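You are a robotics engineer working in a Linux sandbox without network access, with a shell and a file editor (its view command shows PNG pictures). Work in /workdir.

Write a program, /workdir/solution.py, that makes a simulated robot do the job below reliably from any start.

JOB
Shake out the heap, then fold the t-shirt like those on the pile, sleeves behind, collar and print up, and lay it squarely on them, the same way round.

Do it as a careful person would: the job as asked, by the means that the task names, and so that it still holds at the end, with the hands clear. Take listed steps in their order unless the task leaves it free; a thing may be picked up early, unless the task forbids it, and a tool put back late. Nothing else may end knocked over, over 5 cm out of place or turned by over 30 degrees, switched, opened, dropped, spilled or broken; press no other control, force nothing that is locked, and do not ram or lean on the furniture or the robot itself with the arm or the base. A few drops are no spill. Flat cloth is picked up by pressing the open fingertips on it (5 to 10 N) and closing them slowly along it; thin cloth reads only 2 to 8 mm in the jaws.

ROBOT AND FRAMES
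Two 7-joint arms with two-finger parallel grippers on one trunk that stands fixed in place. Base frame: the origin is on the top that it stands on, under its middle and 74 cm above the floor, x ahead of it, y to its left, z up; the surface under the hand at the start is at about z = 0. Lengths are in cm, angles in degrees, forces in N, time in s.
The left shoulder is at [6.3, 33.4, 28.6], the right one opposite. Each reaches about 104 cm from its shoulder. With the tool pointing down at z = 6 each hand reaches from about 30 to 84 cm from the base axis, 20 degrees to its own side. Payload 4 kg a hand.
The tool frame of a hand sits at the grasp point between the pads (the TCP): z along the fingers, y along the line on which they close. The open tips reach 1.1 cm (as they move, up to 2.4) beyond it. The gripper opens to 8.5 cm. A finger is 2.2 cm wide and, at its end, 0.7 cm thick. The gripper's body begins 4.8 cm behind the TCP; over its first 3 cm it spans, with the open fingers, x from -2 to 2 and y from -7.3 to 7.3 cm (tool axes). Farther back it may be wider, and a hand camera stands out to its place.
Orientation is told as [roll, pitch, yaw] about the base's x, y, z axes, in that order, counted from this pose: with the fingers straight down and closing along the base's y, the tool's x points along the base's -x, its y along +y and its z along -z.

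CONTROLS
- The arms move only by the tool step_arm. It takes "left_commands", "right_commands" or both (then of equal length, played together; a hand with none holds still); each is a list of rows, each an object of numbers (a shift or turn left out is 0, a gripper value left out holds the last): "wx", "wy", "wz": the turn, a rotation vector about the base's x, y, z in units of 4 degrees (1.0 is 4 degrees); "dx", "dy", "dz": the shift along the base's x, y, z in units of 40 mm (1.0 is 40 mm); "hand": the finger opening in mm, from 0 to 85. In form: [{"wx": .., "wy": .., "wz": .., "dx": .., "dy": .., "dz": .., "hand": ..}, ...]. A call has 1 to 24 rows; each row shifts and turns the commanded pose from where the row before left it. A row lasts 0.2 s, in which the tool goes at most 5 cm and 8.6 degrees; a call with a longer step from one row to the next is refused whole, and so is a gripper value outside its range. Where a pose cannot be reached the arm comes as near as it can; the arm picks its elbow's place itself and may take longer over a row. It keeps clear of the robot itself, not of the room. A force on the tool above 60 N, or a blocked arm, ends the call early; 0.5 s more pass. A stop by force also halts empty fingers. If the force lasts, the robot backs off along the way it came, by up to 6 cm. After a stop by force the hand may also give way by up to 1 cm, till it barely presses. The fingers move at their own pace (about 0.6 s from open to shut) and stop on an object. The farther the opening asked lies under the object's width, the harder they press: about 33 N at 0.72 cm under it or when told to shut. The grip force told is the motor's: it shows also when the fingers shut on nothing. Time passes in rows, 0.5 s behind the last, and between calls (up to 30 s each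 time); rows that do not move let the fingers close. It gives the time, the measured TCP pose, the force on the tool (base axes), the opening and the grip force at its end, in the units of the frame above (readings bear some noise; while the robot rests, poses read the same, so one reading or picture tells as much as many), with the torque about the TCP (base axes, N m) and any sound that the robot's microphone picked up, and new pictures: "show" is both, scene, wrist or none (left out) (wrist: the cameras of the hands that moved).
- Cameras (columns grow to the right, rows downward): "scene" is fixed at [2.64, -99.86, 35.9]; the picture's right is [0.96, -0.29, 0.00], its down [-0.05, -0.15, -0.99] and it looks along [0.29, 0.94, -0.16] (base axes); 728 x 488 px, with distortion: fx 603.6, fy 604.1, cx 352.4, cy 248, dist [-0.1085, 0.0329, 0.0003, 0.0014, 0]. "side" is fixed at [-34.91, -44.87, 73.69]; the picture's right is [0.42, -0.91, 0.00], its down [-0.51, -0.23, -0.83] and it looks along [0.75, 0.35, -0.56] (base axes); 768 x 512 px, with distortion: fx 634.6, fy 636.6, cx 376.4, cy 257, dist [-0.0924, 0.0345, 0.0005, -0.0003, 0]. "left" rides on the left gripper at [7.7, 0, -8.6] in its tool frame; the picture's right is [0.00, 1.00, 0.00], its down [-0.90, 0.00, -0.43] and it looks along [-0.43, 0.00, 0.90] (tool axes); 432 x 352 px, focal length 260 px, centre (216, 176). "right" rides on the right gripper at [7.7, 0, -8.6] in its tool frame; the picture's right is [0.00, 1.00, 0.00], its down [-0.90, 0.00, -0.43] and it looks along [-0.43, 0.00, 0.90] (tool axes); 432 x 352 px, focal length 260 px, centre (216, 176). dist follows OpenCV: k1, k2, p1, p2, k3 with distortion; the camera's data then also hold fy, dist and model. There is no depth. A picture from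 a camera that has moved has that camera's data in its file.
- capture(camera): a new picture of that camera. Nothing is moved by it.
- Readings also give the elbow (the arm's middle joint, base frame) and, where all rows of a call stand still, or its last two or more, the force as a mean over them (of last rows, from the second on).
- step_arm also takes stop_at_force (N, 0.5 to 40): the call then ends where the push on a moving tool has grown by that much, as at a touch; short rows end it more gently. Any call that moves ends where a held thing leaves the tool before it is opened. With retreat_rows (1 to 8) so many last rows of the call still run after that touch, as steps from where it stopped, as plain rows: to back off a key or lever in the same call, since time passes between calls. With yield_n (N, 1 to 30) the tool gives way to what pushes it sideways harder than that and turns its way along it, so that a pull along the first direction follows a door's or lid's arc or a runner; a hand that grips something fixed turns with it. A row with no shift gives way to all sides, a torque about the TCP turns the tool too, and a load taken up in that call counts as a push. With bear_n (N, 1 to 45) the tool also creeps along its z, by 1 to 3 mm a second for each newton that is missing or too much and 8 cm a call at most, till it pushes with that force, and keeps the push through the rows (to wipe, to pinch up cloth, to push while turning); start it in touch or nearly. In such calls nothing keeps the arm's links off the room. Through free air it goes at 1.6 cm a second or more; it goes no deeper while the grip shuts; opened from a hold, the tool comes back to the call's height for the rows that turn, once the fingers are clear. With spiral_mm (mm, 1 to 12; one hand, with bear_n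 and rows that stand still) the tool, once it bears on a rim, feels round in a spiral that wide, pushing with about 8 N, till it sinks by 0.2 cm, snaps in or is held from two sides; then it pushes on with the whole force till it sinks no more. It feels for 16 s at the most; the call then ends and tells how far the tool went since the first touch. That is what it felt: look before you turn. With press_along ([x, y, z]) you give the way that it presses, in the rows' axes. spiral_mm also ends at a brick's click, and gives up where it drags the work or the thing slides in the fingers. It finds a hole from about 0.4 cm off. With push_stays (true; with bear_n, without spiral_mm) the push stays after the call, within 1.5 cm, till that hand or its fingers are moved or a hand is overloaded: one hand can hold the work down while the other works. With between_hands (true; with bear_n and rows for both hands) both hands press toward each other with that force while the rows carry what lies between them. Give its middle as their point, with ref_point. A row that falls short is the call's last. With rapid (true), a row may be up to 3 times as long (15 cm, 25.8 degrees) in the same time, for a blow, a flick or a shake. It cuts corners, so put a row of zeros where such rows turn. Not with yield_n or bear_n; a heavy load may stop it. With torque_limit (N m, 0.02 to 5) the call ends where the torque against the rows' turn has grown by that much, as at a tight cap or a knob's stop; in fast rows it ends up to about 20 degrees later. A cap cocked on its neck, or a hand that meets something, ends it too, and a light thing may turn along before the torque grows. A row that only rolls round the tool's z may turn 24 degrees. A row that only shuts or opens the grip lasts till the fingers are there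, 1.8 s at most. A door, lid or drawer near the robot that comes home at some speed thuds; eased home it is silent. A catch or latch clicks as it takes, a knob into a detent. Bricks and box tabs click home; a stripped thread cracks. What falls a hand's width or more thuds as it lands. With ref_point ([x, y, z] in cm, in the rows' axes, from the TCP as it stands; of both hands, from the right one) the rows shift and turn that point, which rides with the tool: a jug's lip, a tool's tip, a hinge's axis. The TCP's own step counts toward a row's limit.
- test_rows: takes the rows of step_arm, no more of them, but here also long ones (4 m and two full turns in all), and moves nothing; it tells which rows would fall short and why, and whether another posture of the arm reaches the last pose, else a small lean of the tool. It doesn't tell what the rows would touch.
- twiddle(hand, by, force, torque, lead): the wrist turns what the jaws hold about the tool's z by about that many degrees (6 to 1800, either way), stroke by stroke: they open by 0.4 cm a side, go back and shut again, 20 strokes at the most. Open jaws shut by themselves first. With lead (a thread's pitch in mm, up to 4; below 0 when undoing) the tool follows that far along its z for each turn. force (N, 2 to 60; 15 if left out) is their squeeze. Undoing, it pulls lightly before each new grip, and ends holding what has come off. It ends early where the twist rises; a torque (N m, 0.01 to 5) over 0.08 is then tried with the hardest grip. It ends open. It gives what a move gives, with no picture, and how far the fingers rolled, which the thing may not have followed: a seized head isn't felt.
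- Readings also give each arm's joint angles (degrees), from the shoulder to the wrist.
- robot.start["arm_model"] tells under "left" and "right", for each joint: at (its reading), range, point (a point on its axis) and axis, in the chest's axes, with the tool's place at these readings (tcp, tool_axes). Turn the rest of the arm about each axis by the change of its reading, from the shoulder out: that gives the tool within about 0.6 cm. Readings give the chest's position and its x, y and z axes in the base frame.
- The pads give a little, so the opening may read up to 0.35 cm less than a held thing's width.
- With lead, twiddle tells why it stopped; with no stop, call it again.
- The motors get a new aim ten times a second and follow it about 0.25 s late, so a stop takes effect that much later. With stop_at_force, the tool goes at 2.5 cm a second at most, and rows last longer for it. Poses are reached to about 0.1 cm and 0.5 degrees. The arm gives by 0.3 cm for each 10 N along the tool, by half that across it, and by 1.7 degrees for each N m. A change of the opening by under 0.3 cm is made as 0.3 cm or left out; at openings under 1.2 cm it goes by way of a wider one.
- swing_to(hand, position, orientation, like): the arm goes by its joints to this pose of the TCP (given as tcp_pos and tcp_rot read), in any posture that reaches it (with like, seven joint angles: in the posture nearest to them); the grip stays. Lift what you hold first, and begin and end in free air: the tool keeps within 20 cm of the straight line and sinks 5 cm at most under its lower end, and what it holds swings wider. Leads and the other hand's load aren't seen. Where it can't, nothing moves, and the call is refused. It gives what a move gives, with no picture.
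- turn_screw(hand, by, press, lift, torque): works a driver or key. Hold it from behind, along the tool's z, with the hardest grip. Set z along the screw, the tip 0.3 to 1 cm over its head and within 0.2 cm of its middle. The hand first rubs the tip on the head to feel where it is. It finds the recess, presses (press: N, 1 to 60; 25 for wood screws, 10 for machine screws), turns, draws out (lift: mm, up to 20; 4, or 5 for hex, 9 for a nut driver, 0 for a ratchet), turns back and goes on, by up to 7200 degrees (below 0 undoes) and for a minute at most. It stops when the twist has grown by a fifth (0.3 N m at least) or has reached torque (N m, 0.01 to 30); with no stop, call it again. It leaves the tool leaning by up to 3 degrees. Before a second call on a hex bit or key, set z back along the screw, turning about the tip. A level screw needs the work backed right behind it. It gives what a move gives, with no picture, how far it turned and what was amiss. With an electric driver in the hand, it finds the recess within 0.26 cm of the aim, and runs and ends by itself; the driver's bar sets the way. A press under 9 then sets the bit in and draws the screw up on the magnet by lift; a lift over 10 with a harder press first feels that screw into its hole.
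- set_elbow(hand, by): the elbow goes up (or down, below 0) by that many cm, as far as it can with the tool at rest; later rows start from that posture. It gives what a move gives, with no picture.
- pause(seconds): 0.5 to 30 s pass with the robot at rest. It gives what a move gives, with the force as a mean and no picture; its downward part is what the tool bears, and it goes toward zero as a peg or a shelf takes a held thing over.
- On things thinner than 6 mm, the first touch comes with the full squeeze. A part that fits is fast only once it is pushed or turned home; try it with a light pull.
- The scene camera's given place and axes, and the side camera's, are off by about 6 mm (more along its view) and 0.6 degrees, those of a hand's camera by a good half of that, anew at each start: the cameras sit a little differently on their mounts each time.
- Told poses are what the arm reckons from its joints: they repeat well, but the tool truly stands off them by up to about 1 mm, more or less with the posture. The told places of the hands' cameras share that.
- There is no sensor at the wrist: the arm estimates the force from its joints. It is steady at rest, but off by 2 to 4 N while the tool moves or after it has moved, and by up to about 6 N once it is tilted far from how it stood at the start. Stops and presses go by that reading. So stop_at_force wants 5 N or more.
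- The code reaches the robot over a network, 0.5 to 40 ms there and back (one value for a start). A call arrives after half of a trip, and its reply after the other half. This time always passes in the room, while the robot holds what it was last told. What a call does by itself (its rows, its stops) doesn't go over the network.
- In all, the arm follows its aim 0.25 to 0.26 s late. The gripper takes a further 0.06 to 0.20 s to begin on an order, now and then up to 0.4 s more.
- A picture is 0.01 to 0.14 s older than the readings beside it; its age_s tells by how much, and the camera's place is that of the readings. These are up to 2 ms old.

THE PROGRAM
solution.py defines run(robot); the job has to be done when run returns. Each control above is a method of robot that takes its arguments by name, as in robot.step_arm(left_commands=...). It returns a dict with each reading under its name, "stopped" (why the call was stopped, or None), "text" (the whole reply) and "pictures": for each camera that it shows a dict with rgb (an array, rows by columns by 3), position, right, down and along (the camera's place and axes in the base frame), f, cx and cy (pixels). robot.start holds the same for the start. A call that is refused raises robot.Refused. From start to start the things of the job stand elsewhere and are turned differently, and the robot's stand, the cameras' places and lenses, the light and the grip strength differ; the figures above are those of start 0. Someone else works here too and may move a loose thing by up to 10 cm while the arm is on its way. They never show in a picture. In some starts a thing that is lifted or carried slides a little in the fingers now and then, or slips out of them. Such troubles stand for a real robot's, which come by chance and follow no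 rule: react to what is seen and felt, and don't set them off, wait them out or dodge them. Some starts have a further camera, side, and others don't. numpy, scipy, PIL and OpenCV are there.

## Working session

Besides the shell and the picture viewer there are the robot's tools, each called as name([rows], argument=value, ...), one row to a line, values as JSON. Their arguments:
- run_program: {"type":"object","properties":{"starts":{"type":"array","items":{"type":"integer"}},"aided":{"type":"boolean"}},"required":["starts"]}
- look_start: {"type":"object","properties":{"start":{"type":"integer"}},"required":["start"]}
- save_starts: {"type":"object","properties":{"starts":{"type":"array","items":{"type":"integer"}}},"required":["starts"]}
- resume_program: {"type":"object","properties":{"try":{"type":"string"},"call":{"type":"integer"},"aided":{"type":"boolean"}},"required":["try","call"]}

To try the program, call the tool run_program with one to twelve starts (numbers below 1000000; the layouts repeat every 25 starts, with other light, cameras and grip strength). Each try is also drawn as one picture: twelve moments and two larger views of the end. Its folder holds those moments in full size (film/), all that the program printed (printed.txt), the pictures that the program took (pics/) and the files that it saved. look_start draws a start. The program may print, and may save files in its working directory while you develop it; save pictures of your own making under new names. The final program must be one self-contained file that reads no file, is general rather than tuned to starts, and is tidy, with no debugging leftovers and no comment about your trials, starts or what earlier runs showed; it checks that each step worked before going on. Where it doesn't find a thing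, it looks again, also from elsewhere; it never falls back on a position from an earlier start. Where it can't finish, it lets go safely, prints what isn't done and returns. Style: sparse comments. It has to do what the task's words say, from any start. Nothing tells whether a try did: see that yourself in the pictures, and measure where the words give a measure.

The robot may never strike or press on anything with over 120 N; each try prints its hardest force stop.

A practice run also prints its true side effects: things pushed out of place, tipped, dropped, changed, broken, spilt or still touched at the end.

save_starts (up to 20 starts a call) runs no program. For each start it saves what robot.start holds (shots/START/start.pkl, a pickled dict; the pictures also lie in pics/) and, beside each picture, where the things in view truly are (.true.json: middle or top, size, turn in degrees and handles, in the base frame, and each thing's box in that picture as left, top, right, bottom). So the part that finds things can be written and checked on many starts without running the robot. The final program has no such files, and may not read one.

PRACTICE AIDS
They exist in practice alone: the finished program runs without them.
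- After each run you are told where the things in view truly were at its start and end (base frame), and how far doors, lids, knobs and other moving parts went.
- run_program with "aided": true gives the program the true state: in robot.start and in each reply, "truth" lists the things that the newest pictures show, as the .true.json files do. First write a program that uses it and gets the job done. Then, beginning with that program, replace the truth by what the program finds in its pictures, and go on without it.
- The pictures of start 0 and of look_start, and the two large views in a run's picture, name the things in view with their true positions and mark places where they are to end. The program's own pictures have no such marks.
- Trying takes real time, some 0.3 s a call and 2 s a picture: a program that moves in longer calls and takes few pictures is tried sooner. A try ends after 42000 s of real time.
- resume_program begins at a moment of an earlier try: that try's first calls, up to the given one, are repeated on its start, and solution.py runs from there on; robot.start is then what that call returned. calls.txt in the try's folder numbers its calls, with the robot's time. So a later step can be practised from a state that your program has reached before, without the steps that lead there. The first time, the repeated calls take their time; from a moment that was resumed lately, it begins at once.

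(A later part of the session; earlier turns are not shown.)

View /workdir/dev/a.png

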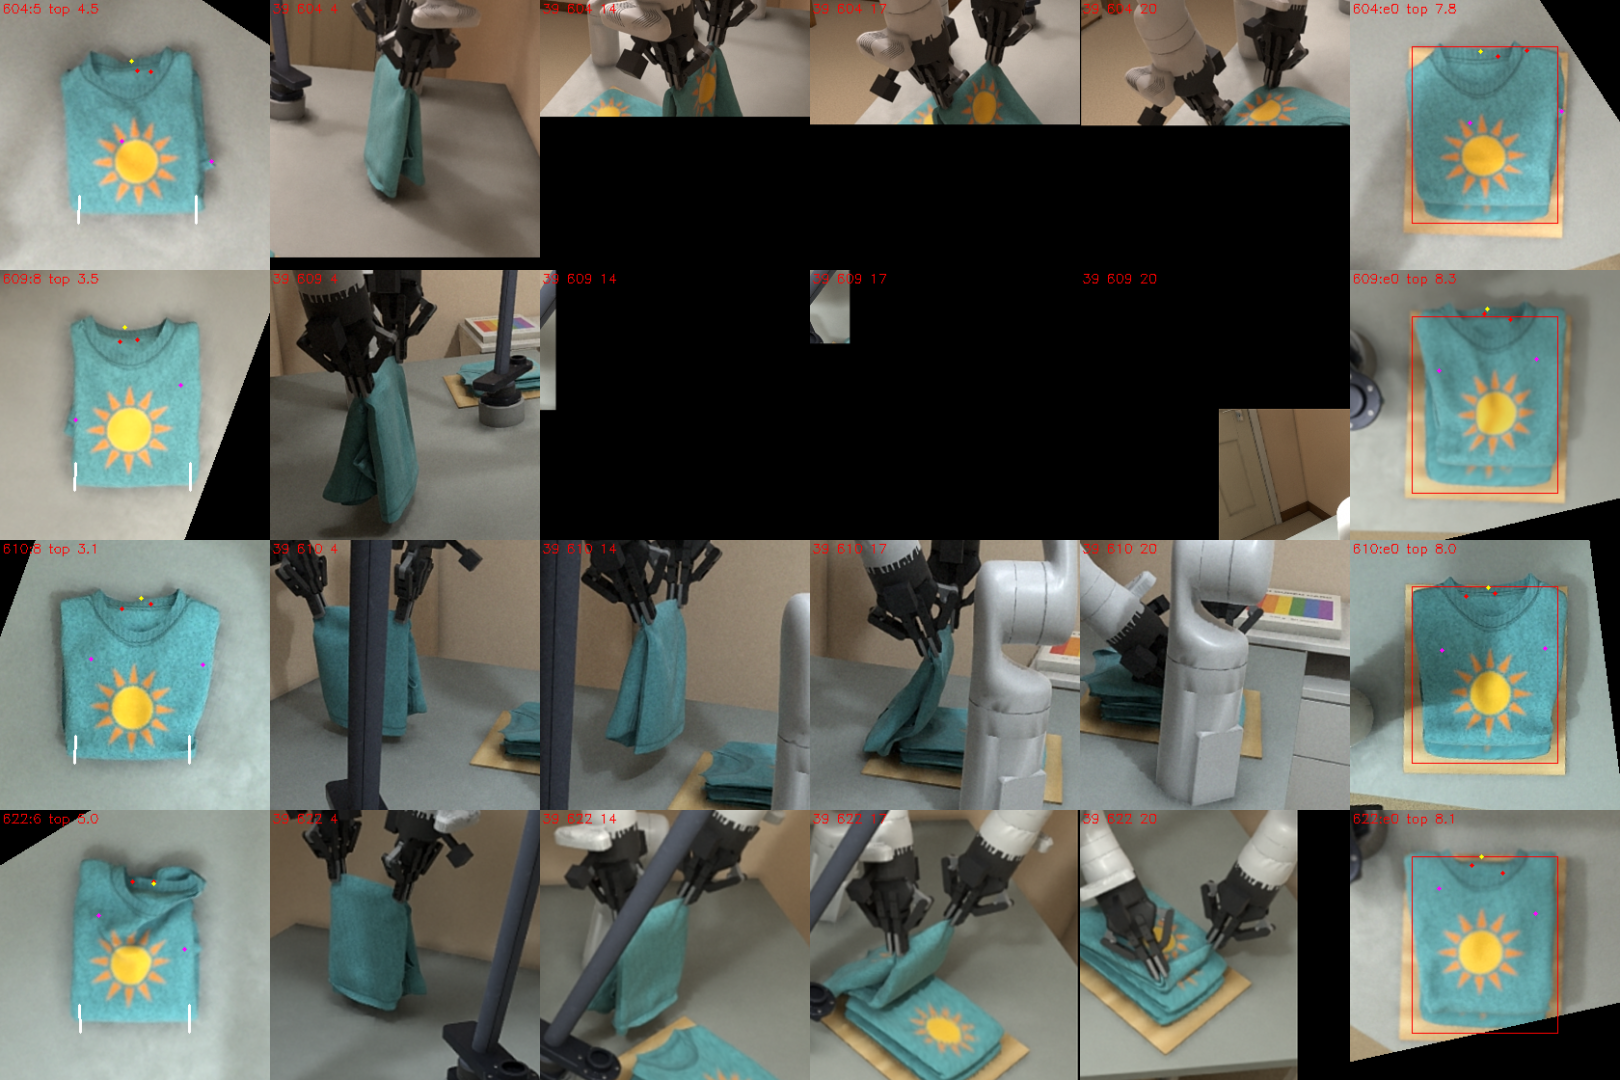

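```bash
cd /workdir; cat src/b_motion.py src/e_look.py
```

```text
class Rig:
    """Moves the arms and keeps their newest readings."""

    def __init__(self, robot, room):
        self.robot, self.room, self.state = robot, room, robot.start
        self.random = np.random.default_rng(0)

    def now(self, hand):
        axes = Rotation.from_euler("xyz", self.state[hand + "_tcp_rot"], degrees=True).as_matrix() @ DOWN_POSE
        return poses_of(np.array([self.state[hand + "_tcp_pos"]]), axes[None])[0]

    def width(self, hand):
        return self.state[hand + "_width"]

    def holds(self, hand):
        return 0.06 < self.width(hand) < 4.5 and self.state[hand + "_finger_force"] > 3

    def picture(self, camera):
        return self.robot.capture(camera=camera)["pictures"][camera]

    def settle(self):
        self.state = self.robot.pause(seconds=0.5)

    def play(self, rows, **options):
        """Gives why the rows were stopped, or None."""
        self.state = self.robot.step_arm(**{h + "_commands": r for h, r in rows.items()}, **options)
        return self.state["stopped"]

    @staticmethod
    def rows(way, opening=None):
        axes = tool_axes(way)
        turns = Rotation.from_matrix(axes[1:] @ np.swapaxes(axes[:-1], 1, 2)).as_rotvec(degrees=True)
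        steps = np.c_[np.diff(way[:, :3], axis=0), turns] / 4
        rows = [dict(zip(("dx", "dy", "dz", "wx", "wy", "wz"), map(float, s))) for s in steps]
        if opening is not None:
            rows[0]["hand"] = opening
        return rows

    def from_here(self, hand, way):
        way = np.atleast_2d(np.array(way, float))
        here = self.now(hand)
        here[3] = way[0, 3] + wrap(here[3] - way[0, 3])
        return np.vstack([here, way])

    def safe_rows(self, hand, way):
        """For how many rows of a way the elbow keeps off the wall."""
        gaps = self.room.table.from_wall(self.room.arms[hand].elbows(self.state[hand + "_joint angles"], way))
        return np.argmax(np.r_[(gaps[1:] < Room.ELBOW_GAP) & (np.diff(gaps) < -0.1), True])

    def follow(self, ways, step=4.8, opening=None):
        """Leads the hands along their ways together, also on past a slip, and checks that they got there."""
        ways = in_rows({h: self.from_here(h, w) for h, w in ways.items()}, step)
        done, count = 0, len(next(iter(ways.values()))) - 1
        while done < count:
            size = int(np.ceil((count - done) / np.ceil((count - done) / 24)))
            for hand, way in ways.items():
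                if not self.safe_rows(hand, way[done:done + 2]):
                    self.state = self.robot.set_elbow(hand=hand, by=20)
                size = max(self.safe_rows(hand, way[done:done + size + 1]), 1)
            part = {h: w[done:done + size + 1] for h, w in ways.items()}
            holding = [h for h in HANDS if self.holds(h)]
            stopped = self.play({h: self.rows(w, opening) for h, w in part.items()})
            if stopped:
                self.settle()
                if all(map(self.holds, holding)):
                    raise Trouble(stopped)
                done += sum(np.linalg.norm(w[:, :3] - self.now(h)[:3], axis=1) for h, w in part.items()).argmin()
                return self.follow({h: w[min(done + 1, count):] for h, w in ways.items()}, step, opening)
            done += size
        for hand, way in ways.items():
            if np.linalg.norm(self.now(hand)[:3] - way[-1, :3]) > 1.5:
                raise Trouble(f"the {hand} hand fell short")

    def can_follow(self, ways):
        """Asks the robot whether it would get along these ways."""
        reply = self.robot.test_rows(**{h + "_commands": self.rows(self.from_here(h, w)) for h, w in ways.items()})
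        return not any("fall short" in key for key in reply)

    def route(self, hand, start, goal, other, floor=16.0):
        """A free way for one hand while the other rests, or None. Knots in joint space are bent till it is free."""
        room, arm = self.room, self.room.arms[hand]
        resting = room.alone(OTHER[hand], other)[1]

        def gaps(way):
            spare, balls, q = room.alone(hand, way)
            return np.minimum(spare, room.apart(balls, resting)[:, 0]), q

        ends = gaps(np.array([start, goal]))[0]
        if ends[1] < -1.8:
            return None
        need = min(0.0, ends.min() - 0.4)
        raised = [p + [0, 0, max(floor - p[2], 0), 0, 0, 0] for p in (start, goal)]
        for i, p in enumerate((start, goal)):
            if gaps(raised[i][None])[0][0] < need:
                raised[i] = p
        first, last = arm.joints(np.array(raised))[0]
        lowest = min(floor, raised[0][2], raised[1][2]) - 2

        def judge(vias):
            knots = np.vstack([first, vias, last])
            middle = arm.poses(np.vstack([np.linspace(a, b, 10) for a, b in zip(knots, knots[1:])]))
            way = np.vstack([start, middle, goal])
            way[:, 3] = np.unwrap(way[:, 3], period=360)
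            way = in_rows({hand: way})[hand]
            gap, q = gaps(way)
            least = min(gap.min(), middle[:, 2].min() - lowest, 45 - np.abs(np.diff(q, axis=0)).max())
            return 20 * min(least - need, 0) - (np.maximum(2 - gap, 0) ** 1.5).sum() - 0.3 * len(way), least, way, vias

        best = judge(np.linspace(first, last, 5)[1:-1])
        for attempt in range(400):
            if best[1] > (min(1.5, ends.min() - 0.1) if attempt < 80 else need):
                break
            bend = np.outer(self.random.choice([0, 0.5, 1], 3), self.random.normal(size=6) * (self.random.random(6) < 0.5))
            vias = best[3] + bend * [25, 15, 20, 10, 15, 40] * self.random.choice([0.3, 1])
            best = max(best, judge(np.clip(vias, Arm.LIMITS[0] + 2, Arm.LIMITS[1] - 2)), key=lambda c: c[0])
        return best[2] if best[1] >= need else None

    def travel(self, goals, opening=None):
        """Takes empty hands to their goals, one after the other."""
        for detour in (False, True):
            for order in itertools.permutations(goals):
                legs = [(h, self.rest(h)) for h in HANDS] * detour + [(h, goals[h]) for h in order]
                for legs in (legs, legs[1::-1] + legs[2:])[:1 + detour]:
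                    place, ways = {h: self.now(h) for h in HANDS}, []
                    for hand, goal in legs:
                        ways.append(self.route(hand, place[hand], goal, place[OTHER[hand]]))
                        place[hand] = goal
                        if ways[-1] is None:
                            break
                    else:
                        for (hand, _), way in zip(legs, ways):
                            self.follow({hand: way[1:]}, opening=opening)
                            self.raise_elbow(hand)
                        return
        raise Trouble("no free way for the arms")

    def raise_elbow(self, hand):
        """Brings the elbow back into the upright plane that the plans count on."""
        arm, readings = self.room.arms[hand], self.state[hand + "_joint angles"]
        balls, _, (q,) = arm.body(self.now(hand))
        off, roll = np.linalg.norm(balls[0, 3] - self.state[hand + "_elbow"]), abs(readings[2])
        side = 1 if hand == "left" else -1
        like = [float(a) for a in (-side * q[0], q[1], 0, q[2], side * q[3], q[4], side * q[5])]
        gap = self.room.table.from_wall([arm.chain(r)[0][3] for r in np.linspace(readings, like, 8)[1:-1]]).min()
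        if gap > Room.ELBOW_GAP - 1 and (roll > 60 or (roll > 35 and abs(q[1]) > 12) or off > 8):
            try:
                self.state = self.robot.swing_to(
                    hand=hand, position=self.state[hand + "_tcp_pos"], orientation=self.state[hand + "_tcp_rot"], like=like)
            except self.robot.Refused:
                pass
        elif off > 4:
            self.state = self.robot.set_elbow(hand=hand, by=15)

    def rest(self, hand, avoid=None):
        """A pose beside the working place, clear of the wall and of the other arm's way."""
        base = self.room.arms[hand].shoulder[:2]
        bearings = np.arange(45, -100, -7) * (1 if hand == "left" else -1)
        poses = np.array([pose(base + 27 * heading(a), z, a) for a in bearings for z in (30, 38)])
        room, balls, _ = self.room.alone(hand, poses)
        if avoid is not None:
            room = np.minimum(room, self.room.apart(balls, self.room.alone(OTHER[hand], avoid)[1]).min(1) - 1)
        return poses[np.argmax(room >= min(2.0, room.max()))]

    def bring(self, ways, opening):
        """Takes the hands to the beginnings of their ways; a hand that has none goes aside."""
        goals = {h: np.atleast_2d(w)[0] for h, w in ways.items()}
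        for hand in set(HANDS) - set(ways):
            goals[hand] = self.rest(hand, np.atleast_2d(ways[OTHER[hand]]))
        self.travel({h: g for h, g in goals.items() if h in ways or np.linalg.norm(self.now(h)[:3] - g[:3]) > 2}, opening)


class Eyes:
    """Takes the hand cameras to where they see something."""

    def __init__(self, rig):
        self.rig, self.room = rig, rig.room

    def view(self, camera):
        poses = {h: self.rig.now(h) for h in HANDS}
        return View(self.rig.picture(camera), self.room, poses, camera if camera in HANDS else None)

    def stations(self, hand, points, height, slant):
        """Poses that see the points, those first whose line of sight has the slant asked for."""
        leans = range(-36, 37, 6)
        options = np.array(list(itertools.product(range(0, 360, 15), leans, leans, (0, 6, 12), (-0.33, -0.22, -0.1))))
        poses = np.c_[np.zeros((len(options), 3)), options[:, :3]]
        axes, target = tool_axes(poses), (points.min(0) + points.max(0)) / 2
        sight = np.einsum("nij,nj->ni", axes, CAMERA_AXES[2] + options[:, 4:] * CAMERA_AXES[1])
        sight /= np.linalg.norm(sight, axis=1)[:, None]
        eye = target + sight * ((height - options[:, 3] - target[2]) / np.minimum(sight[:, 2], -0.1))[:, None]
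        poses[:, :3] = eye - axes @ CAMERA_AT
        x, y, z = np.einsum("kj,nij,npi->knp", CAMERA_AXES, axes, points - eye[:, None], optimize=True)
        x, y = x / z, y / z
        missed = (np.abs(x) > 0.8) | (y < -0.65) | behind_fingers(x, y)
        cost = 40 * np.linalg.norm(sight[:, :2] - slant, axis=1) + 0.3 * options[:, 3] + 45 * missed.mean(1)
        near = np.argsort(cost)[:4000]
        poses, cost = poses[near], cost[near]
        room, _, q = self.room.alone(hand, poses)
        present = self.room.arms[hand].joints(self.rig.now(hand))[0]
        cost += 0.02 * np.abs(q - present).max(1) + 0.08 * np.abs(q[:, 3]) + 2 * np.maximum(3 - room, 0)
        order = [i for i in np.argsort(cost) if room[i] > 0.5 and abs(q[i, 3]) < 60]
        return [(cost[i], hand, poses[i]) for i in order[:40:8]]

    def look_at(self, points, height=57.0, slant=(0.0, 0.0), hands=HANDS):
        options = [s for h in hands for s in self.stations(h, np.atleast_2d(points), height, slant)]
        for _, hand, station in sorted(options, key=lambda s: s[0]):
            try:
                self.rig.bring({hand: station}, 85)
            except Trouble:
                continue
            self.rig.settle()
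            return self.view(hand)
        raise Trouble("no place to look from")

    def pile_at(self, near):
        """Looks at a place from three sides and measures the pile, if it is there."""
        hand = min(HANDS, key=lambda h: np.linalg.norm(near - self.room.arms[h].shoulder[:2]))
        views = [self.look_at(at(near, 4), 48, hands=[hand])]
        chart = Chart(views, self.room.table, 4.0)
        parts = [b for b in chart.blobs(chart.cloth, 60) if np.linalg.norm(chart.middle(b) - near) < 20]
        if not parts or chart.area(parts[0] & chart.sun) < 15:
            return None
        near = chart.middle(parts[0])
        if np.linalg.norm(views[0].pic["position"][:2] - near) > 7:
            views = [self.look_at(at(near, 4), 48, hands=[hand])]
        return read_pile(views + self.beside(hand, near), self.room.table, near)

    def beside(self, hand, near):
        """Two more views from either side. The hand only shifts, so that errors in the camera's aim cancel out."""
        rig, here = self.rig, self.rig.now(hand)
        pairs = [here + np.outer((1, -1), np.r_[far * heading(here[3] + 90 + turn), 0, 0, 0, 0]) + [0, 0, rise, 0, 0, 0]
                 for far in (11, 7, 4) for turn in (0, 25, -25, 50, -50) for rise in (0, -6, 5)]
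        for pair in pairs:
            if self.room.spare({**in_rows({hand: [here, *pair]}), OTHER[hand]: rig.now(OTHER[hand])}) > -0.5:
                views = []
                for station in pair:
                    rig.follow({hand: station})
                    rig.settle()
                    views.append(self.view(hand))
                return views
        return [self.look_at(at(near, 4), 42, s * heading(here[3] + 90), [hand]) for s in (-0.3, 0.3)]

    def search(self, inspect, ignore=None):
        """Inspects the teal things in sight, then the parts of the table that aren't, till something is found."""
        table, tried = self.room.table, []
        views = [self.view(camera) for camera in self.rig.robot.start["pictures"]]
        for _ in range(10):
            chart = Chart(views, table, 3.0)
            wanted = chart.on_table & (ignore.distance(chart.xy) > 0 if ignore else True)
            parts = sorted(chart.blobs(chart.cloth & wanted, 30), key=lambda b: 0 if ignore else -(b & chart.sun).sum())
            places = [chart.middle(b) for b in parts]
            unseen = ndimage.distance_transform_edt((chart.count == 0) & wanted) * chart.CELL
            if unseen.max() > 4:
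                places.append(chart.place(np.unravel_index(unseen.argmax(), unseen.shape)))
            places += [table.world([-u, -v]) for v in (60, 100, 20) for u in (60, 25)]
            near = next((p for p in places if all(np.linalg.norm(p - t) > 10 for t in tried)), None)
            if near is None:
                break
            tried.append(near)
            try:
                found = inspect(near)
            except Trouble:
                continue
            if found:
                return found
            views += [self.view(h) for h in HANDS]
        return None

    def shirt_at(self, places, z=0.4):
        """The outline of the loose shirt at about these places, from as many views as it takes to see all round it."""
        places, pile = np.atleast_2d(places), self.room.pile
        near, views = places.mean(0), []
        height = np.clip(28 + 1.2 * np.linalg.norm(places - near, axis=1).max(), 46, 57)
        for slant in ((0, 0), (0, 0), (0, 0.25), (0, -0.25), (0.25, 0)):
            views.append(self.look_at(np.c_[places, np.zeros(len(places))], height, slant))
            chart = Chart(views, self.room.table, z)
            parts = chart.blobs(chart.cloth & ~chart.behind(pile), 40)
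            parts = [b for b in parts if pile.distance(chart.middle(b)) > 3 or np.linalg.norm(chart.middle(b) - near) < 10]
            if not parts:
                return None
            unseen = ndimage.binary_dilation(parts[0], iterations=2) & (chart.count == 0) & chart.on_table
            if unseen.sum() < 25:
                break
            places = chart.xy[ndimage.binary_dilation(unseen, iterations=12)]
            places = places[::len(places) // 20]
        return Shape(chart, parts[0])

    def confirm(self, shape, hands):
        """Checks from close by that the cloth still lies as it did."""
        if any(shape.has_moved(self.view(hand), self.room.pile) for hand in hands):
            raise Trouble("the shirt has been moved")
```

```bash
cd /workdir; cat src/a_core.py src/f_plan.py
```

```text
"""Shake out a t-shirt, fold it and lay it on the pile. Lengths in cm, angles in degrees, base frame."""
import contextlib
import itertools

import cv2
import numpy as np
from scipy import linalg, ndimage, optimize
from scipy.spatial import distance
from scipy.spatial.transform import Rotation

HANDS = ("left", "right")
OTHER = {"left": "right", "right": "left"}
UP = np.array([0.0, 0.0, 1.0])
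DOWN_POSE = np.diag([-1.0, 1.0, -1.0])
CAMERA_AT = np.array([7.7, 0.0, -8.6])
CAMERA_AXES = np.array([[0.0, 1.0, 0.0], [-0.903, 0.0, -0.43], [-0.43, 0.0, 0.903]])  # right, down, along
CEILING = 78.5  # underside of the wall cupboard, less a margin
TABLE_SIZE = (80.0, 120.0)


class Trouble(Exception):
    """A step did not work; look again and choose anew."""


# ---------------------------------------------------------------- geometry

def unit(v):
    v = np.asarray(v, float)
    return v / max(np.linalg.norm(v), 1e-9)


def heading(angle):
    return np.array([np.cos(np.radians(angle)), np.sin(np.radians(angle))])


def bearing(v):
    return float(np.degrees(np.arctan2(v[1], v[0])))


def wrap(angle):
    return (angle + 180.0) % 360.0 - 180.0


def across(v):
    return np.array([-v[1], v[0]])


def at(xy, z):
    return np.array([xy[0], xy[1], z], float)


def about(axis, angle):
    """Rotation matrices about axis 1 (y) or 2 (z) for an array of angles in radians."""
    i, j = ((2, 0), (0, 1))[axis - 1]
    m = np.zeros(np.shape(angle) + (3, 3))
    m[..., axis, axis] = 1
    m[..., i, i] = m[..., j, j] = np.cos(angle)
    m[..., j, i] = np.sin(angle)
    m[..., i, j] = -m[..., j, i]
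    return m


def pose(xy, z, yaw, lean=(0.0, 0.0)):
    """A hand pose: the TCP, the bearing of the camera's side, and how far the hand leans toward x and y."""
    return np.array([xy[0], xy[1], z, yaw, lean[0], lean[1]], float)


def tool_axes(poses):
    poses = np.atleast_2d(poses)
    tip = np.stack([-poses[:, 5], poses[:, 4], 0 * poses[:, 4]], 1)
    return (Rotation.from_rotvec(tip, degrees=True).as_matrix()
            @ about(2, np.radians(poses[:, 3])) @ np.diag([1.0, -1.0, -1.0]))


def poses_of(points, axes):
    back = -axes[:, :, 2]
    slope = np.hypot(back[:, 0], back[:, 1])
    lean = back[:, :2] * (np.degrees(np.arctan2(slope, back[:, 2])) / np.maximum(slope, 1e-9))[:, None]
    upright = Rotation.from_rotvec(np.c_[lean[:, 1], -lean[:, 0], 0 * slope], degrees=True).as_matrix() @ axes
    yaw = np.degrees(np.unwrap(np.arctan2(upright[:, 1, 0], upright[:, 0, 0])))
    return np.c_[points, yaw, lean]


def in_rows(ways, step=4.8, turn=8.2):
    """Cuts ways (hand -> equally many poses) into equally many steps, each short enough for a row."""
    ways = {h: np.asarray(w, float) for h, w in ways.items()}
    cost = 1e-6
    for way in ways.values():
        d = np.diff(way, axis=0)
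        lean = np.linalg.norm(way[:, 4:], axis=1)
        spin = np.linalg.norm(d[:, 3:], axis=1) * (1 + np.maximum(lean[1:], lean[:-1]) / 230)
        cost = np.maximum(cost, np.maximum(np.linalg.norm(d[:, :3], axis=1) / step, spin / turn))
    knots = np.r_[0, np.cumsum(cost)]
    t = np.linspace(0, knots[-1], int(np.ceil(knots[-1])) + 1)
    return {h: np.stack([np.interp(t, knots, c) for c in w.T], 1) for h, w in ways.items()}


def from_segments(points, rods):
    """The distance of points from the nearest of some rods (end, end, radius)."""
    flat = np.reshape(points, (-1, 3)).T.astype("f4")
    a, b, radius = (np.array(c, "f4") for c in zip(*rods))
    length = np.linalg.norm(b - a, axis=1)[:, None]
    way = (b - a) / length
    t = way @ flat - (way * a).sum(1)[:, None]
    squares = (flat * flat).sum(0) - 2 * a @ flat + (a * a).sum(1)[:, None] - t * t + (t - np.clip(t, 0, length)) ** 2
    return (np.sqrt(np.abs(squares)) - radius[:, None]).min(0).reshape(np.shape(points)[:-1])


class Frame:
    """A place and a bearing on the table; u runs along the bearing, v to its left."""

    def __init__(self, centre, angle):
        self.centre, self.angle = np.array(centre[:2], float), float(angle)
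        self.u, self.v = heading(angle), heading(angle + 90)

    def world(self, uv):
        return self.centre + np.asarray(uv, float) @ np.array([self.u, self.v])

    def carry(self, poses):
        """Hand poses that are given in this frame, in the base frame."""
        leans = self.world(poses[..., 4:]) - self.centre
        return np.concatenate([self.world(poses[..., :2]), poses[..., 2:4] + [0, self.angle], leans], -1)

    def local(self, xy):
        return (np.asarray(xy, float)[..., :2] - self.centre) @ np.array([self.u, self.v]).T


class Table(Frame):
    """u points at the wall; the origin is the far left corner."""

    def from_wall(self, points):
        return -self.local(points)[..., 0]

    def inside(self, points):
        uv = self.local(points)
        return np.minimum(-uv, uv + TABLE_SIZE).min(-1)


# ---------------------------------------------------------------- the arms

class Arm:
    """Elbow-up kinematics of one arm and a model of its bulk as balls."""

    HAND = np.array([[0, 0, -31, 5], [0, 0, -25, 4.6], [0, 0, -19, 4.2], [0, 0, -14, 4.2], [0, 0, -9, 4.2],
                     [7.7, 0, -9, 2.2], [5.5, 2.6, -14, 2.6], [5.5, -2.6, -14, 2.6], [-5, 0, -9, 2.2],
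                     [0, 4.6, -6, 2.4], [0, -4.6, -6, 2.4], [0, 1.5, -1, 1.6], [0, -1.5, -1, 1.6]], float)
    UPPER, FORE = np.array([0.3, 0.55, 0.8, 1.0]), np.array([0.25, 0.5, 0.75])
    RADII = np.r_[5.5, 5.5, 6, 6.5, 5.5, 5, 4.6, HAND[:, 3]]
    LIMITS = np.array([[-170, -120, 5, -170, -114, -168], [170, 120, 143.5, 170, 114, 168]], float)

    def __init__(self, start, hand):
        model = start["arm_model"][hand]
        points = np.array(model["point"]) + start["chest position"]
        self.model, self.points = model, np.vstack([points, np.add(model["tcp"], start["chest position"])])
        self.shoulder = at(points[0], points[1][2])
        self.upper = np.linalg.norm(points[3] - points[1])
        self.fore = np.linalg.norm(points[5] - points[3])
        self.tool = np.linalg.norm(np.array(model["tcp"]) - model["point"][5])

    def joints(self, poses):
        """Swing, shoulder, elbow and the three wrist angles, with the axes of the tool."""
        poses = np.atleast_2d(poses)
        axes = tool_axes(poses)
        v = poses[:, :3] - self.tool * axes[:, :, 2] - self.shoulder
        inward = -0.6 * np.sign(self.shoulder[1])
        swing = (np.arctan2(v[:, 1], v[:, 0]) - inward + np.pi) % (2 * np.pi) + inward - np.pi
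        bend = ((v ** 2).sum(1) - self.upper ** 2 - self.fore ** 2) / (2 * self.upper * self.fore)
        elbow = np.arccos(np.clip(bend, -1, 1))
        lift = (np.arctan2(np.hypot(v[:, 0], v[:, 1]), v[:, 2])
                - np.arctan2(self.fore * np.sin(elbow), self.upper + self.fore * np.cos(elbow)))
        m = np.swapaxes(about(2, swing) @ about(1, lift + elbow), 1, 2) @ axes * [-1, -1, 1]
        s = np.where(m[:, 0, 2] < 0, -1, 1)
        wrist = (np.arctan2(s * m[:, 1, 2], s * m[:, 0, 2]), s * np.arccos(np.clip(m[:, 2, 2], -1, 1)),
                 np.arctan2(s * m[:, 2, 1], -s * m[:, 2, 0]))
        return np.degrees(np.stack([swing, lift, elbow, *wrist], 1)), axes

    def poses(self, q):
        q = np.radians(q)
        upper = about(2, q[:, 0]) @ about(1, q[:, 1])
        fore = upper @ about(1, q[:, 2])
        axes = fore @ about(2, q[:, 3]) @ about(1, q[:, 4]) @ about(2, q[:, 5]) * [-1, -1, 1]
        tcp = self.shoulder + self.upper * upper[:, :, 2] + self.fore * fore[:, :, 2] + self.tool * axes[:, :, 2]
        return poses_of(tcp, axes)

    def chain(self, readings):
        """The places of the seven joints and the TCP, the joints' axes and the tool's axes at these readings."""
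        axes = np.array(self.model["axis"])
        turns = Rotation.from_rotvec(axes * np.subtract(readings, self.model["at"])[:, None], degrees=True).as_matrix()
        turns = np.array(list(itertools.accumulate(turns, np.matmul)))
        links = np.einsum("nij,nj->ni", turns, np.diff(self.points, axis=0))
        return (np.cumsum(np.vstack([self.points[0], links]), 0), np.einsum("nij,nj->ni", turns, axes),
                turns[-1] @ np.transpose(self.model["tool_axes"]))

    def elbows(self, readings, way):
        """Where the elbow will really be along a way: the arm follows it with the least turning of its joints."""
        q, elbows = np.array(readings, float), []
        for target, target_axes in zip(way[:, :3], tool_axes(way)):
            for _ in range(3):
                points, axes, tool = self.chain(q)
                rates = np.c_[np.cross(axes, points[-1] - points[:-1]) / 100, axes]
                error = np.r_[(target - points[-1]) / 100, Rotation.from_matrix(target_axes @ tool.T).as_rotvec()]
                q += np.degrees(rates @ np.linalg.solve(rates.T @ rates + 1e-4 * np.eye(6), error))
            elbows.append(points[3])
        return np.array(elbows)

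    def body(self, poses):
        """The balls' centres and the joints' slack, counted so that it compares with a clearance in cm."""
        poses = np.atleast_2d(poses)
        q, axes = self.joints(poses)
        r = np.radians(q)
        elbow = self.shoulder + self.upper * (about(2, r[:, 0]) @ about(1, r[:, 1]))[:, :, 2]
        hand = poses[:, None, :3] + np.swapaxes(axes @ self.HAND[:, :3].T, 1, 2)
        upper = self.shoulder + self.UPPER[:, None] * (elbow - self.shoulder)[:, None]
        fore = elbow[:, None] + self.FORE[:, None] * (hand[:, 0] - elbow)[:, None]
        slack = np.minimum(q - self.LIMITS[0], self.LIMITS[1] - q) * 0.6
        stretch = self.upper + self.fore - 1.0 - np.linalg.norm(hand[:, 0] - self.shoulder, axis=1)
        return np.concatenate([upper, fore, hand], 1), np.c_[slack, stretch], q


class Room:
    """Knows how much room the arms have."""

    FIXED = [((0, 0, 11), (-15.5, 0, 72), 2.0), ((-15.5, 0, 72), (-15.5, 0, 110), 3.0),
             ((-8, 0, 10.5), (5, 0, 10.5), 3.0), ((0, 0, 0), (0, 0, 4), 4.8)]
    GAP, ELBOW_GAP = 2.5, 8.5

    def __init__(self, start, table):
        self.arms = {h: Arm(start, h) for h in HANDS}
        self.bases = {h: (at(arm.shoulder, 0), arm.shoulder, 6.0) for h, arm in self.arms.items()}
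        self.table, self.pile = table, None

    def gaps(self, hand, poses):
        """The room that each ball and joint has to spare, without regard to the other arm; also the balls and joints."""
        balls, slack, q = self.arms[hand].body(poses)
        radii, z, uv = Arm.RADII, balls[..., 2], self.table.local(balls.reshape(-1, 3)).reshape(len(balls), -1, 2)
        gaps = np.minimum(-uv[..., 0], from_segments(balls, self.FIXED + [self.bases[OTHER[hand]]]))
        gaps[:, 8:] = np.minimum(gaps[:, 8:], from_segments(balls[:, 8:], [self.bases[hand]]))
        gaps = np.minimum(gaps - self.GAP, uv[..., 1] + TABLE_SIZE[1] + 5) - radii
        gaps = np.minimum(gaps, 3 * np.minimum(CEILING - radii - z, z - np.where(radii > 2, radii + 0.5, -99)))
        return np.c_[gaps, slack], balls, q

    def alone(self, hand, poses):
        """The least of the gaps at each pose; also the balls and joints."""
        gaps, balls, q = self.gaps(hand, poses)
        return gaps.min(1), balls, q

    def around(self, points):
        """How far points are from the wall, the mast and the arms' bases."""
        return np.minimum(self.table.from_wall(points), from_segments(points, self.FIXED + list(self.bases.values())))

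    def apart(self, a, b):
        """The room between each set of balls of one arm and each of the other."""
        gaps = distance.cdist(np.swapaxes(a, 0, 1).reshape(-1, 3), np.swapaxes(b, 0, 1).reshape(-1, 3))
        gaps = (gaps.reshape(len(Arm.RADII), -1) - Arm.RADII[:, None]).min(0).reshape(len(a), -1, len(b))
        return (gaps - Arm.RADII[:, None]).min(1) - self.GAP

    def spare(self, ways, moving=True):
        """The least room along ways (hand -> poses, or one pose for a hand at rest)."""
        least, balls = 99.0, []
        for hand, way in ways.items():
            room, b, q = self.alone(hand, way)
            balls.append(b)
            if len(room) > 1 or not moving:
                least = min(least, room.min())
            jumps = np.abs(np.diff(q, axis=0))
            jumps[np.abs(q[1:, 4]) < 12, 3:] = 0  # a nearly straight wrist need not follow these angles
            if moving and (jumps > 45).any():
                return -50.0
        if len(balls) == 2:
            gaps = self.apart(*balls)
            least = min(least, (gaps if 1 in gaps.shape else gaps.diagonal()).min())
        return least


# ---------------------------------------------------------------- planning

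PINCH_Z = 2.7
HOVER = 10.0
EASE = 1.5


def lifted(poses, by):
    return np.asarray(poses) + [0, 0, by, 0, 0, 0]


def track(frame, closing, *points):
    """Poses from points (u, v, z, lean toward the closing bearing) of a frame; closing counts from its u."""
    points = np.array([np.r_[p, 0][:4] for p in points], float)
    angle = frame.angle + closing
    return np.c_[frame.world(points[:, :2]), points[:, 2], np.full(len(points), angle + 90),
                 points[:, 3:] * heading(angle)]


def held_line(*stations):
    """Two tracks from stations (middle, bearing that the cloth faces, width, height) of a line between the hands."""
    return [np.array([pose(middle + side * width / 2 * heading(angle + 90), z, angle + 90)
                      for middle, angle, width, z in stations]) for side in (1, -1)]


def arc(frame, closing, start, end, rise, low=PINCH_Z, lean=0.0):
    """A track that turns a point of the cloth over, from start to end (u, v)."""
    start, end = np.array(start, float), np.array(end, float)
    turn = np.radians([0, 30, 60, 90, 120, 150, 180])
    share = (1 - np.cos(turn)) / 2
    return track(frame, closing, *[(*(start + s * (end - start)), PINCH_Z + rise * np.sin(t) + s * (low - PINCH_Z), lean * s)
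                                   for s, t in zip(share, turn)])


class Planner:
    """Chooses the hands for one or two tracks, and how they turn and lean along them."""

    LEANS = np.array(list(itertools.product((-30, -15, 0, 15, 30), (-45, -30, -15, 0, 15, 30, 45))), float)

    def __init__(self, room):
        self.room = room

    @staticmethod
    def shortage(room):
        return np.maximum(2.5 - room, 0) ** 2 + 60 * np.maximum(-room, 0) + 30 * (room < 0) + 300 * (room < -0.7)

    def leaned(self, hand, poses, turn, pinched, leans=LEANS):
        """Each pose with each lean: poses, costs, balls, joints. Both fingertips must be level where they pinch."""
        poses = np.repeat(poses[..., None, :], len(leans), -2)
        poses[..., 3] += turn
        side = np.moveaxis(heading(poses[..., 3]), 0, -1)
        poses[..., 4:] += leans[:, :1] * side + leans[:, 1:] * side[..., ::-1] * [-1, 1]
        room, balls, q = self.room.alone(hand, poses.reshape(-1, 6))
        cost = (self.shortage(room) + (q[:, 3] / 45) ** 2).reshape(poses.shape[:-1]) + leans ** 2 @ [1 / 350, 1 / 1100]
        if pinched:
            cost[..., 0, :] += 1e3 * (leans[:, 1] != 0) + (leans[:, 0] / 15) ** 2
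        return poses, cost, balls.reshape(*cost.shape, -1, 3), q.reshape(*cost.shape, 6)

    def rough(self, tracks):
        """A quick cost for each of many pairs of tracks."""
        cost = [np.min([self.leaned(h, tracks, turn, False, self.LEANS[3::7])[1].min(-1).sum(-1) for turn in (0, 180)], 0)
                for h in HANDS]
        return (cost[0] + cost[1][:, ::-1]).min(1)

    def changes(self, q):
        """What it costs to go from each lean to each, for every step of a track with these joint angles."""
        change = ((self.LEANS[:, None] - self.LEANS) ** 2).sum(-1) / 300
        jump = np.abs(q[:-1, :, None, 3] - q[1:, None, :, 3])
        return np.where(change > 3.1, 1e4, change) + (np.maximum(jump - 45, 0) / 4) ** 2

    @staticmethod
    def smoothest(cost, changes):
        """The cheapest sequence of leans; cost has an axis for the steps and one for each hand."""
        totals = [cost[0]]
        for k, step in enumerate(cost[1:]):
            total = totals[-1]
            for change in changes:
                total = (np.moveaxis(total, 0, -1)[..., None] + change[k]).min(-2)
            totals.append(total + step)
        path, extra = [], 0
        for k, total in reversed(list(enumerate(totals))):
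            path.append(np.unravel_index((total + extra).argmin(), total.shape))
            extra = sum(np.ix_(*[change[k - 1][:, i] for change, i in zip(changes, path[-1])]))
        return totals[-1].min(), np.transpose(path[::-1])

    def plan(self, tracks, hands=None, turns=(0, 20, -20), held=None, pinched=False):
        """Gives the cost and the ways (hand -> poses), which are None if there is no room.

        With held (hand -> pose) the tracks go on from a grip that is already closed.
        """
        tracks = [np.vstack([lifted(t[0], 0 if held else HOVER), t, lifted(t[-1], HOVER * (t[-1, 2] < 15))]) for t in tracks]
        choices = []
        for order in [hands] if hands else itertools.permutations(HANDS, len(tracks)):
            options = []
            for hand, way in zip(order, tracks):
                options.append([])
                for angle in [wrap(held[hand][3] - way[0, 3])] if held else [t + flip for t in turns for flip in (0, 180)]:
                    poses, cost, balls, q = self.leaned(hand, way, angle, pinched or not held)
                    options[-1].append((hand, poses, cost + (0 if held else (wrap(2 * angle) / 30) ** 2), balls, q))
            choices += [(sum(o[2].min(1).sum() for o in choice), choice) for choice in itertools.product(*options)]
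        best = (900, None)
        for least, choice in sorted(choices, key=lambda c: c[0]):
            if least >= min(best[0], 400):
                break
            order, poses, costs, balls, joints = zip(*choice)
            cost = costs[0].copy() if len(order) == 1 else self.paired(costs, balls, best[0])
            if cost is None:
                continue
            cost[1] += cost[0]
            cost[-2] += cost[-1]
            total, picks = self.smoothest(cost[1:-1], [self.changes(q[1:-1]) for q in joints])
            ways = {h: p[1 + np.arange(len(i)), i] for h, p, i in zip(order, poses, picks)}
            whole = {h: np.vstack([lifted(w[0], 0 if held else HOVER), w]) for h, w in ways.items()}
            if total < best[0] and self.room.spare(in_rows(whole)) > -1.2:
                best = (total, ways)
        return best if best[1] else (np.inf, None)

    def paired(self, costs, balls, most):
        """The costs of two hands' leans together, or None as soon as they are bound to exceed the most."""
        cost = costs[0][:, :, None] + costs[1][:, None]
        for k, (i, j) in enumerate(zip(costs[0] < 300, costs[1] < 300)):
            if not (i.any() and j.any()):
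                return None
            cost[k][np.ix_(i, j)] += self.shortage(self.room.apart(balls[0][k, i], balls[1][k, j]))
            if cost[k].min() > 300 or cost.min((1, 2)).sum() >= most:
                return None
        return cost
```

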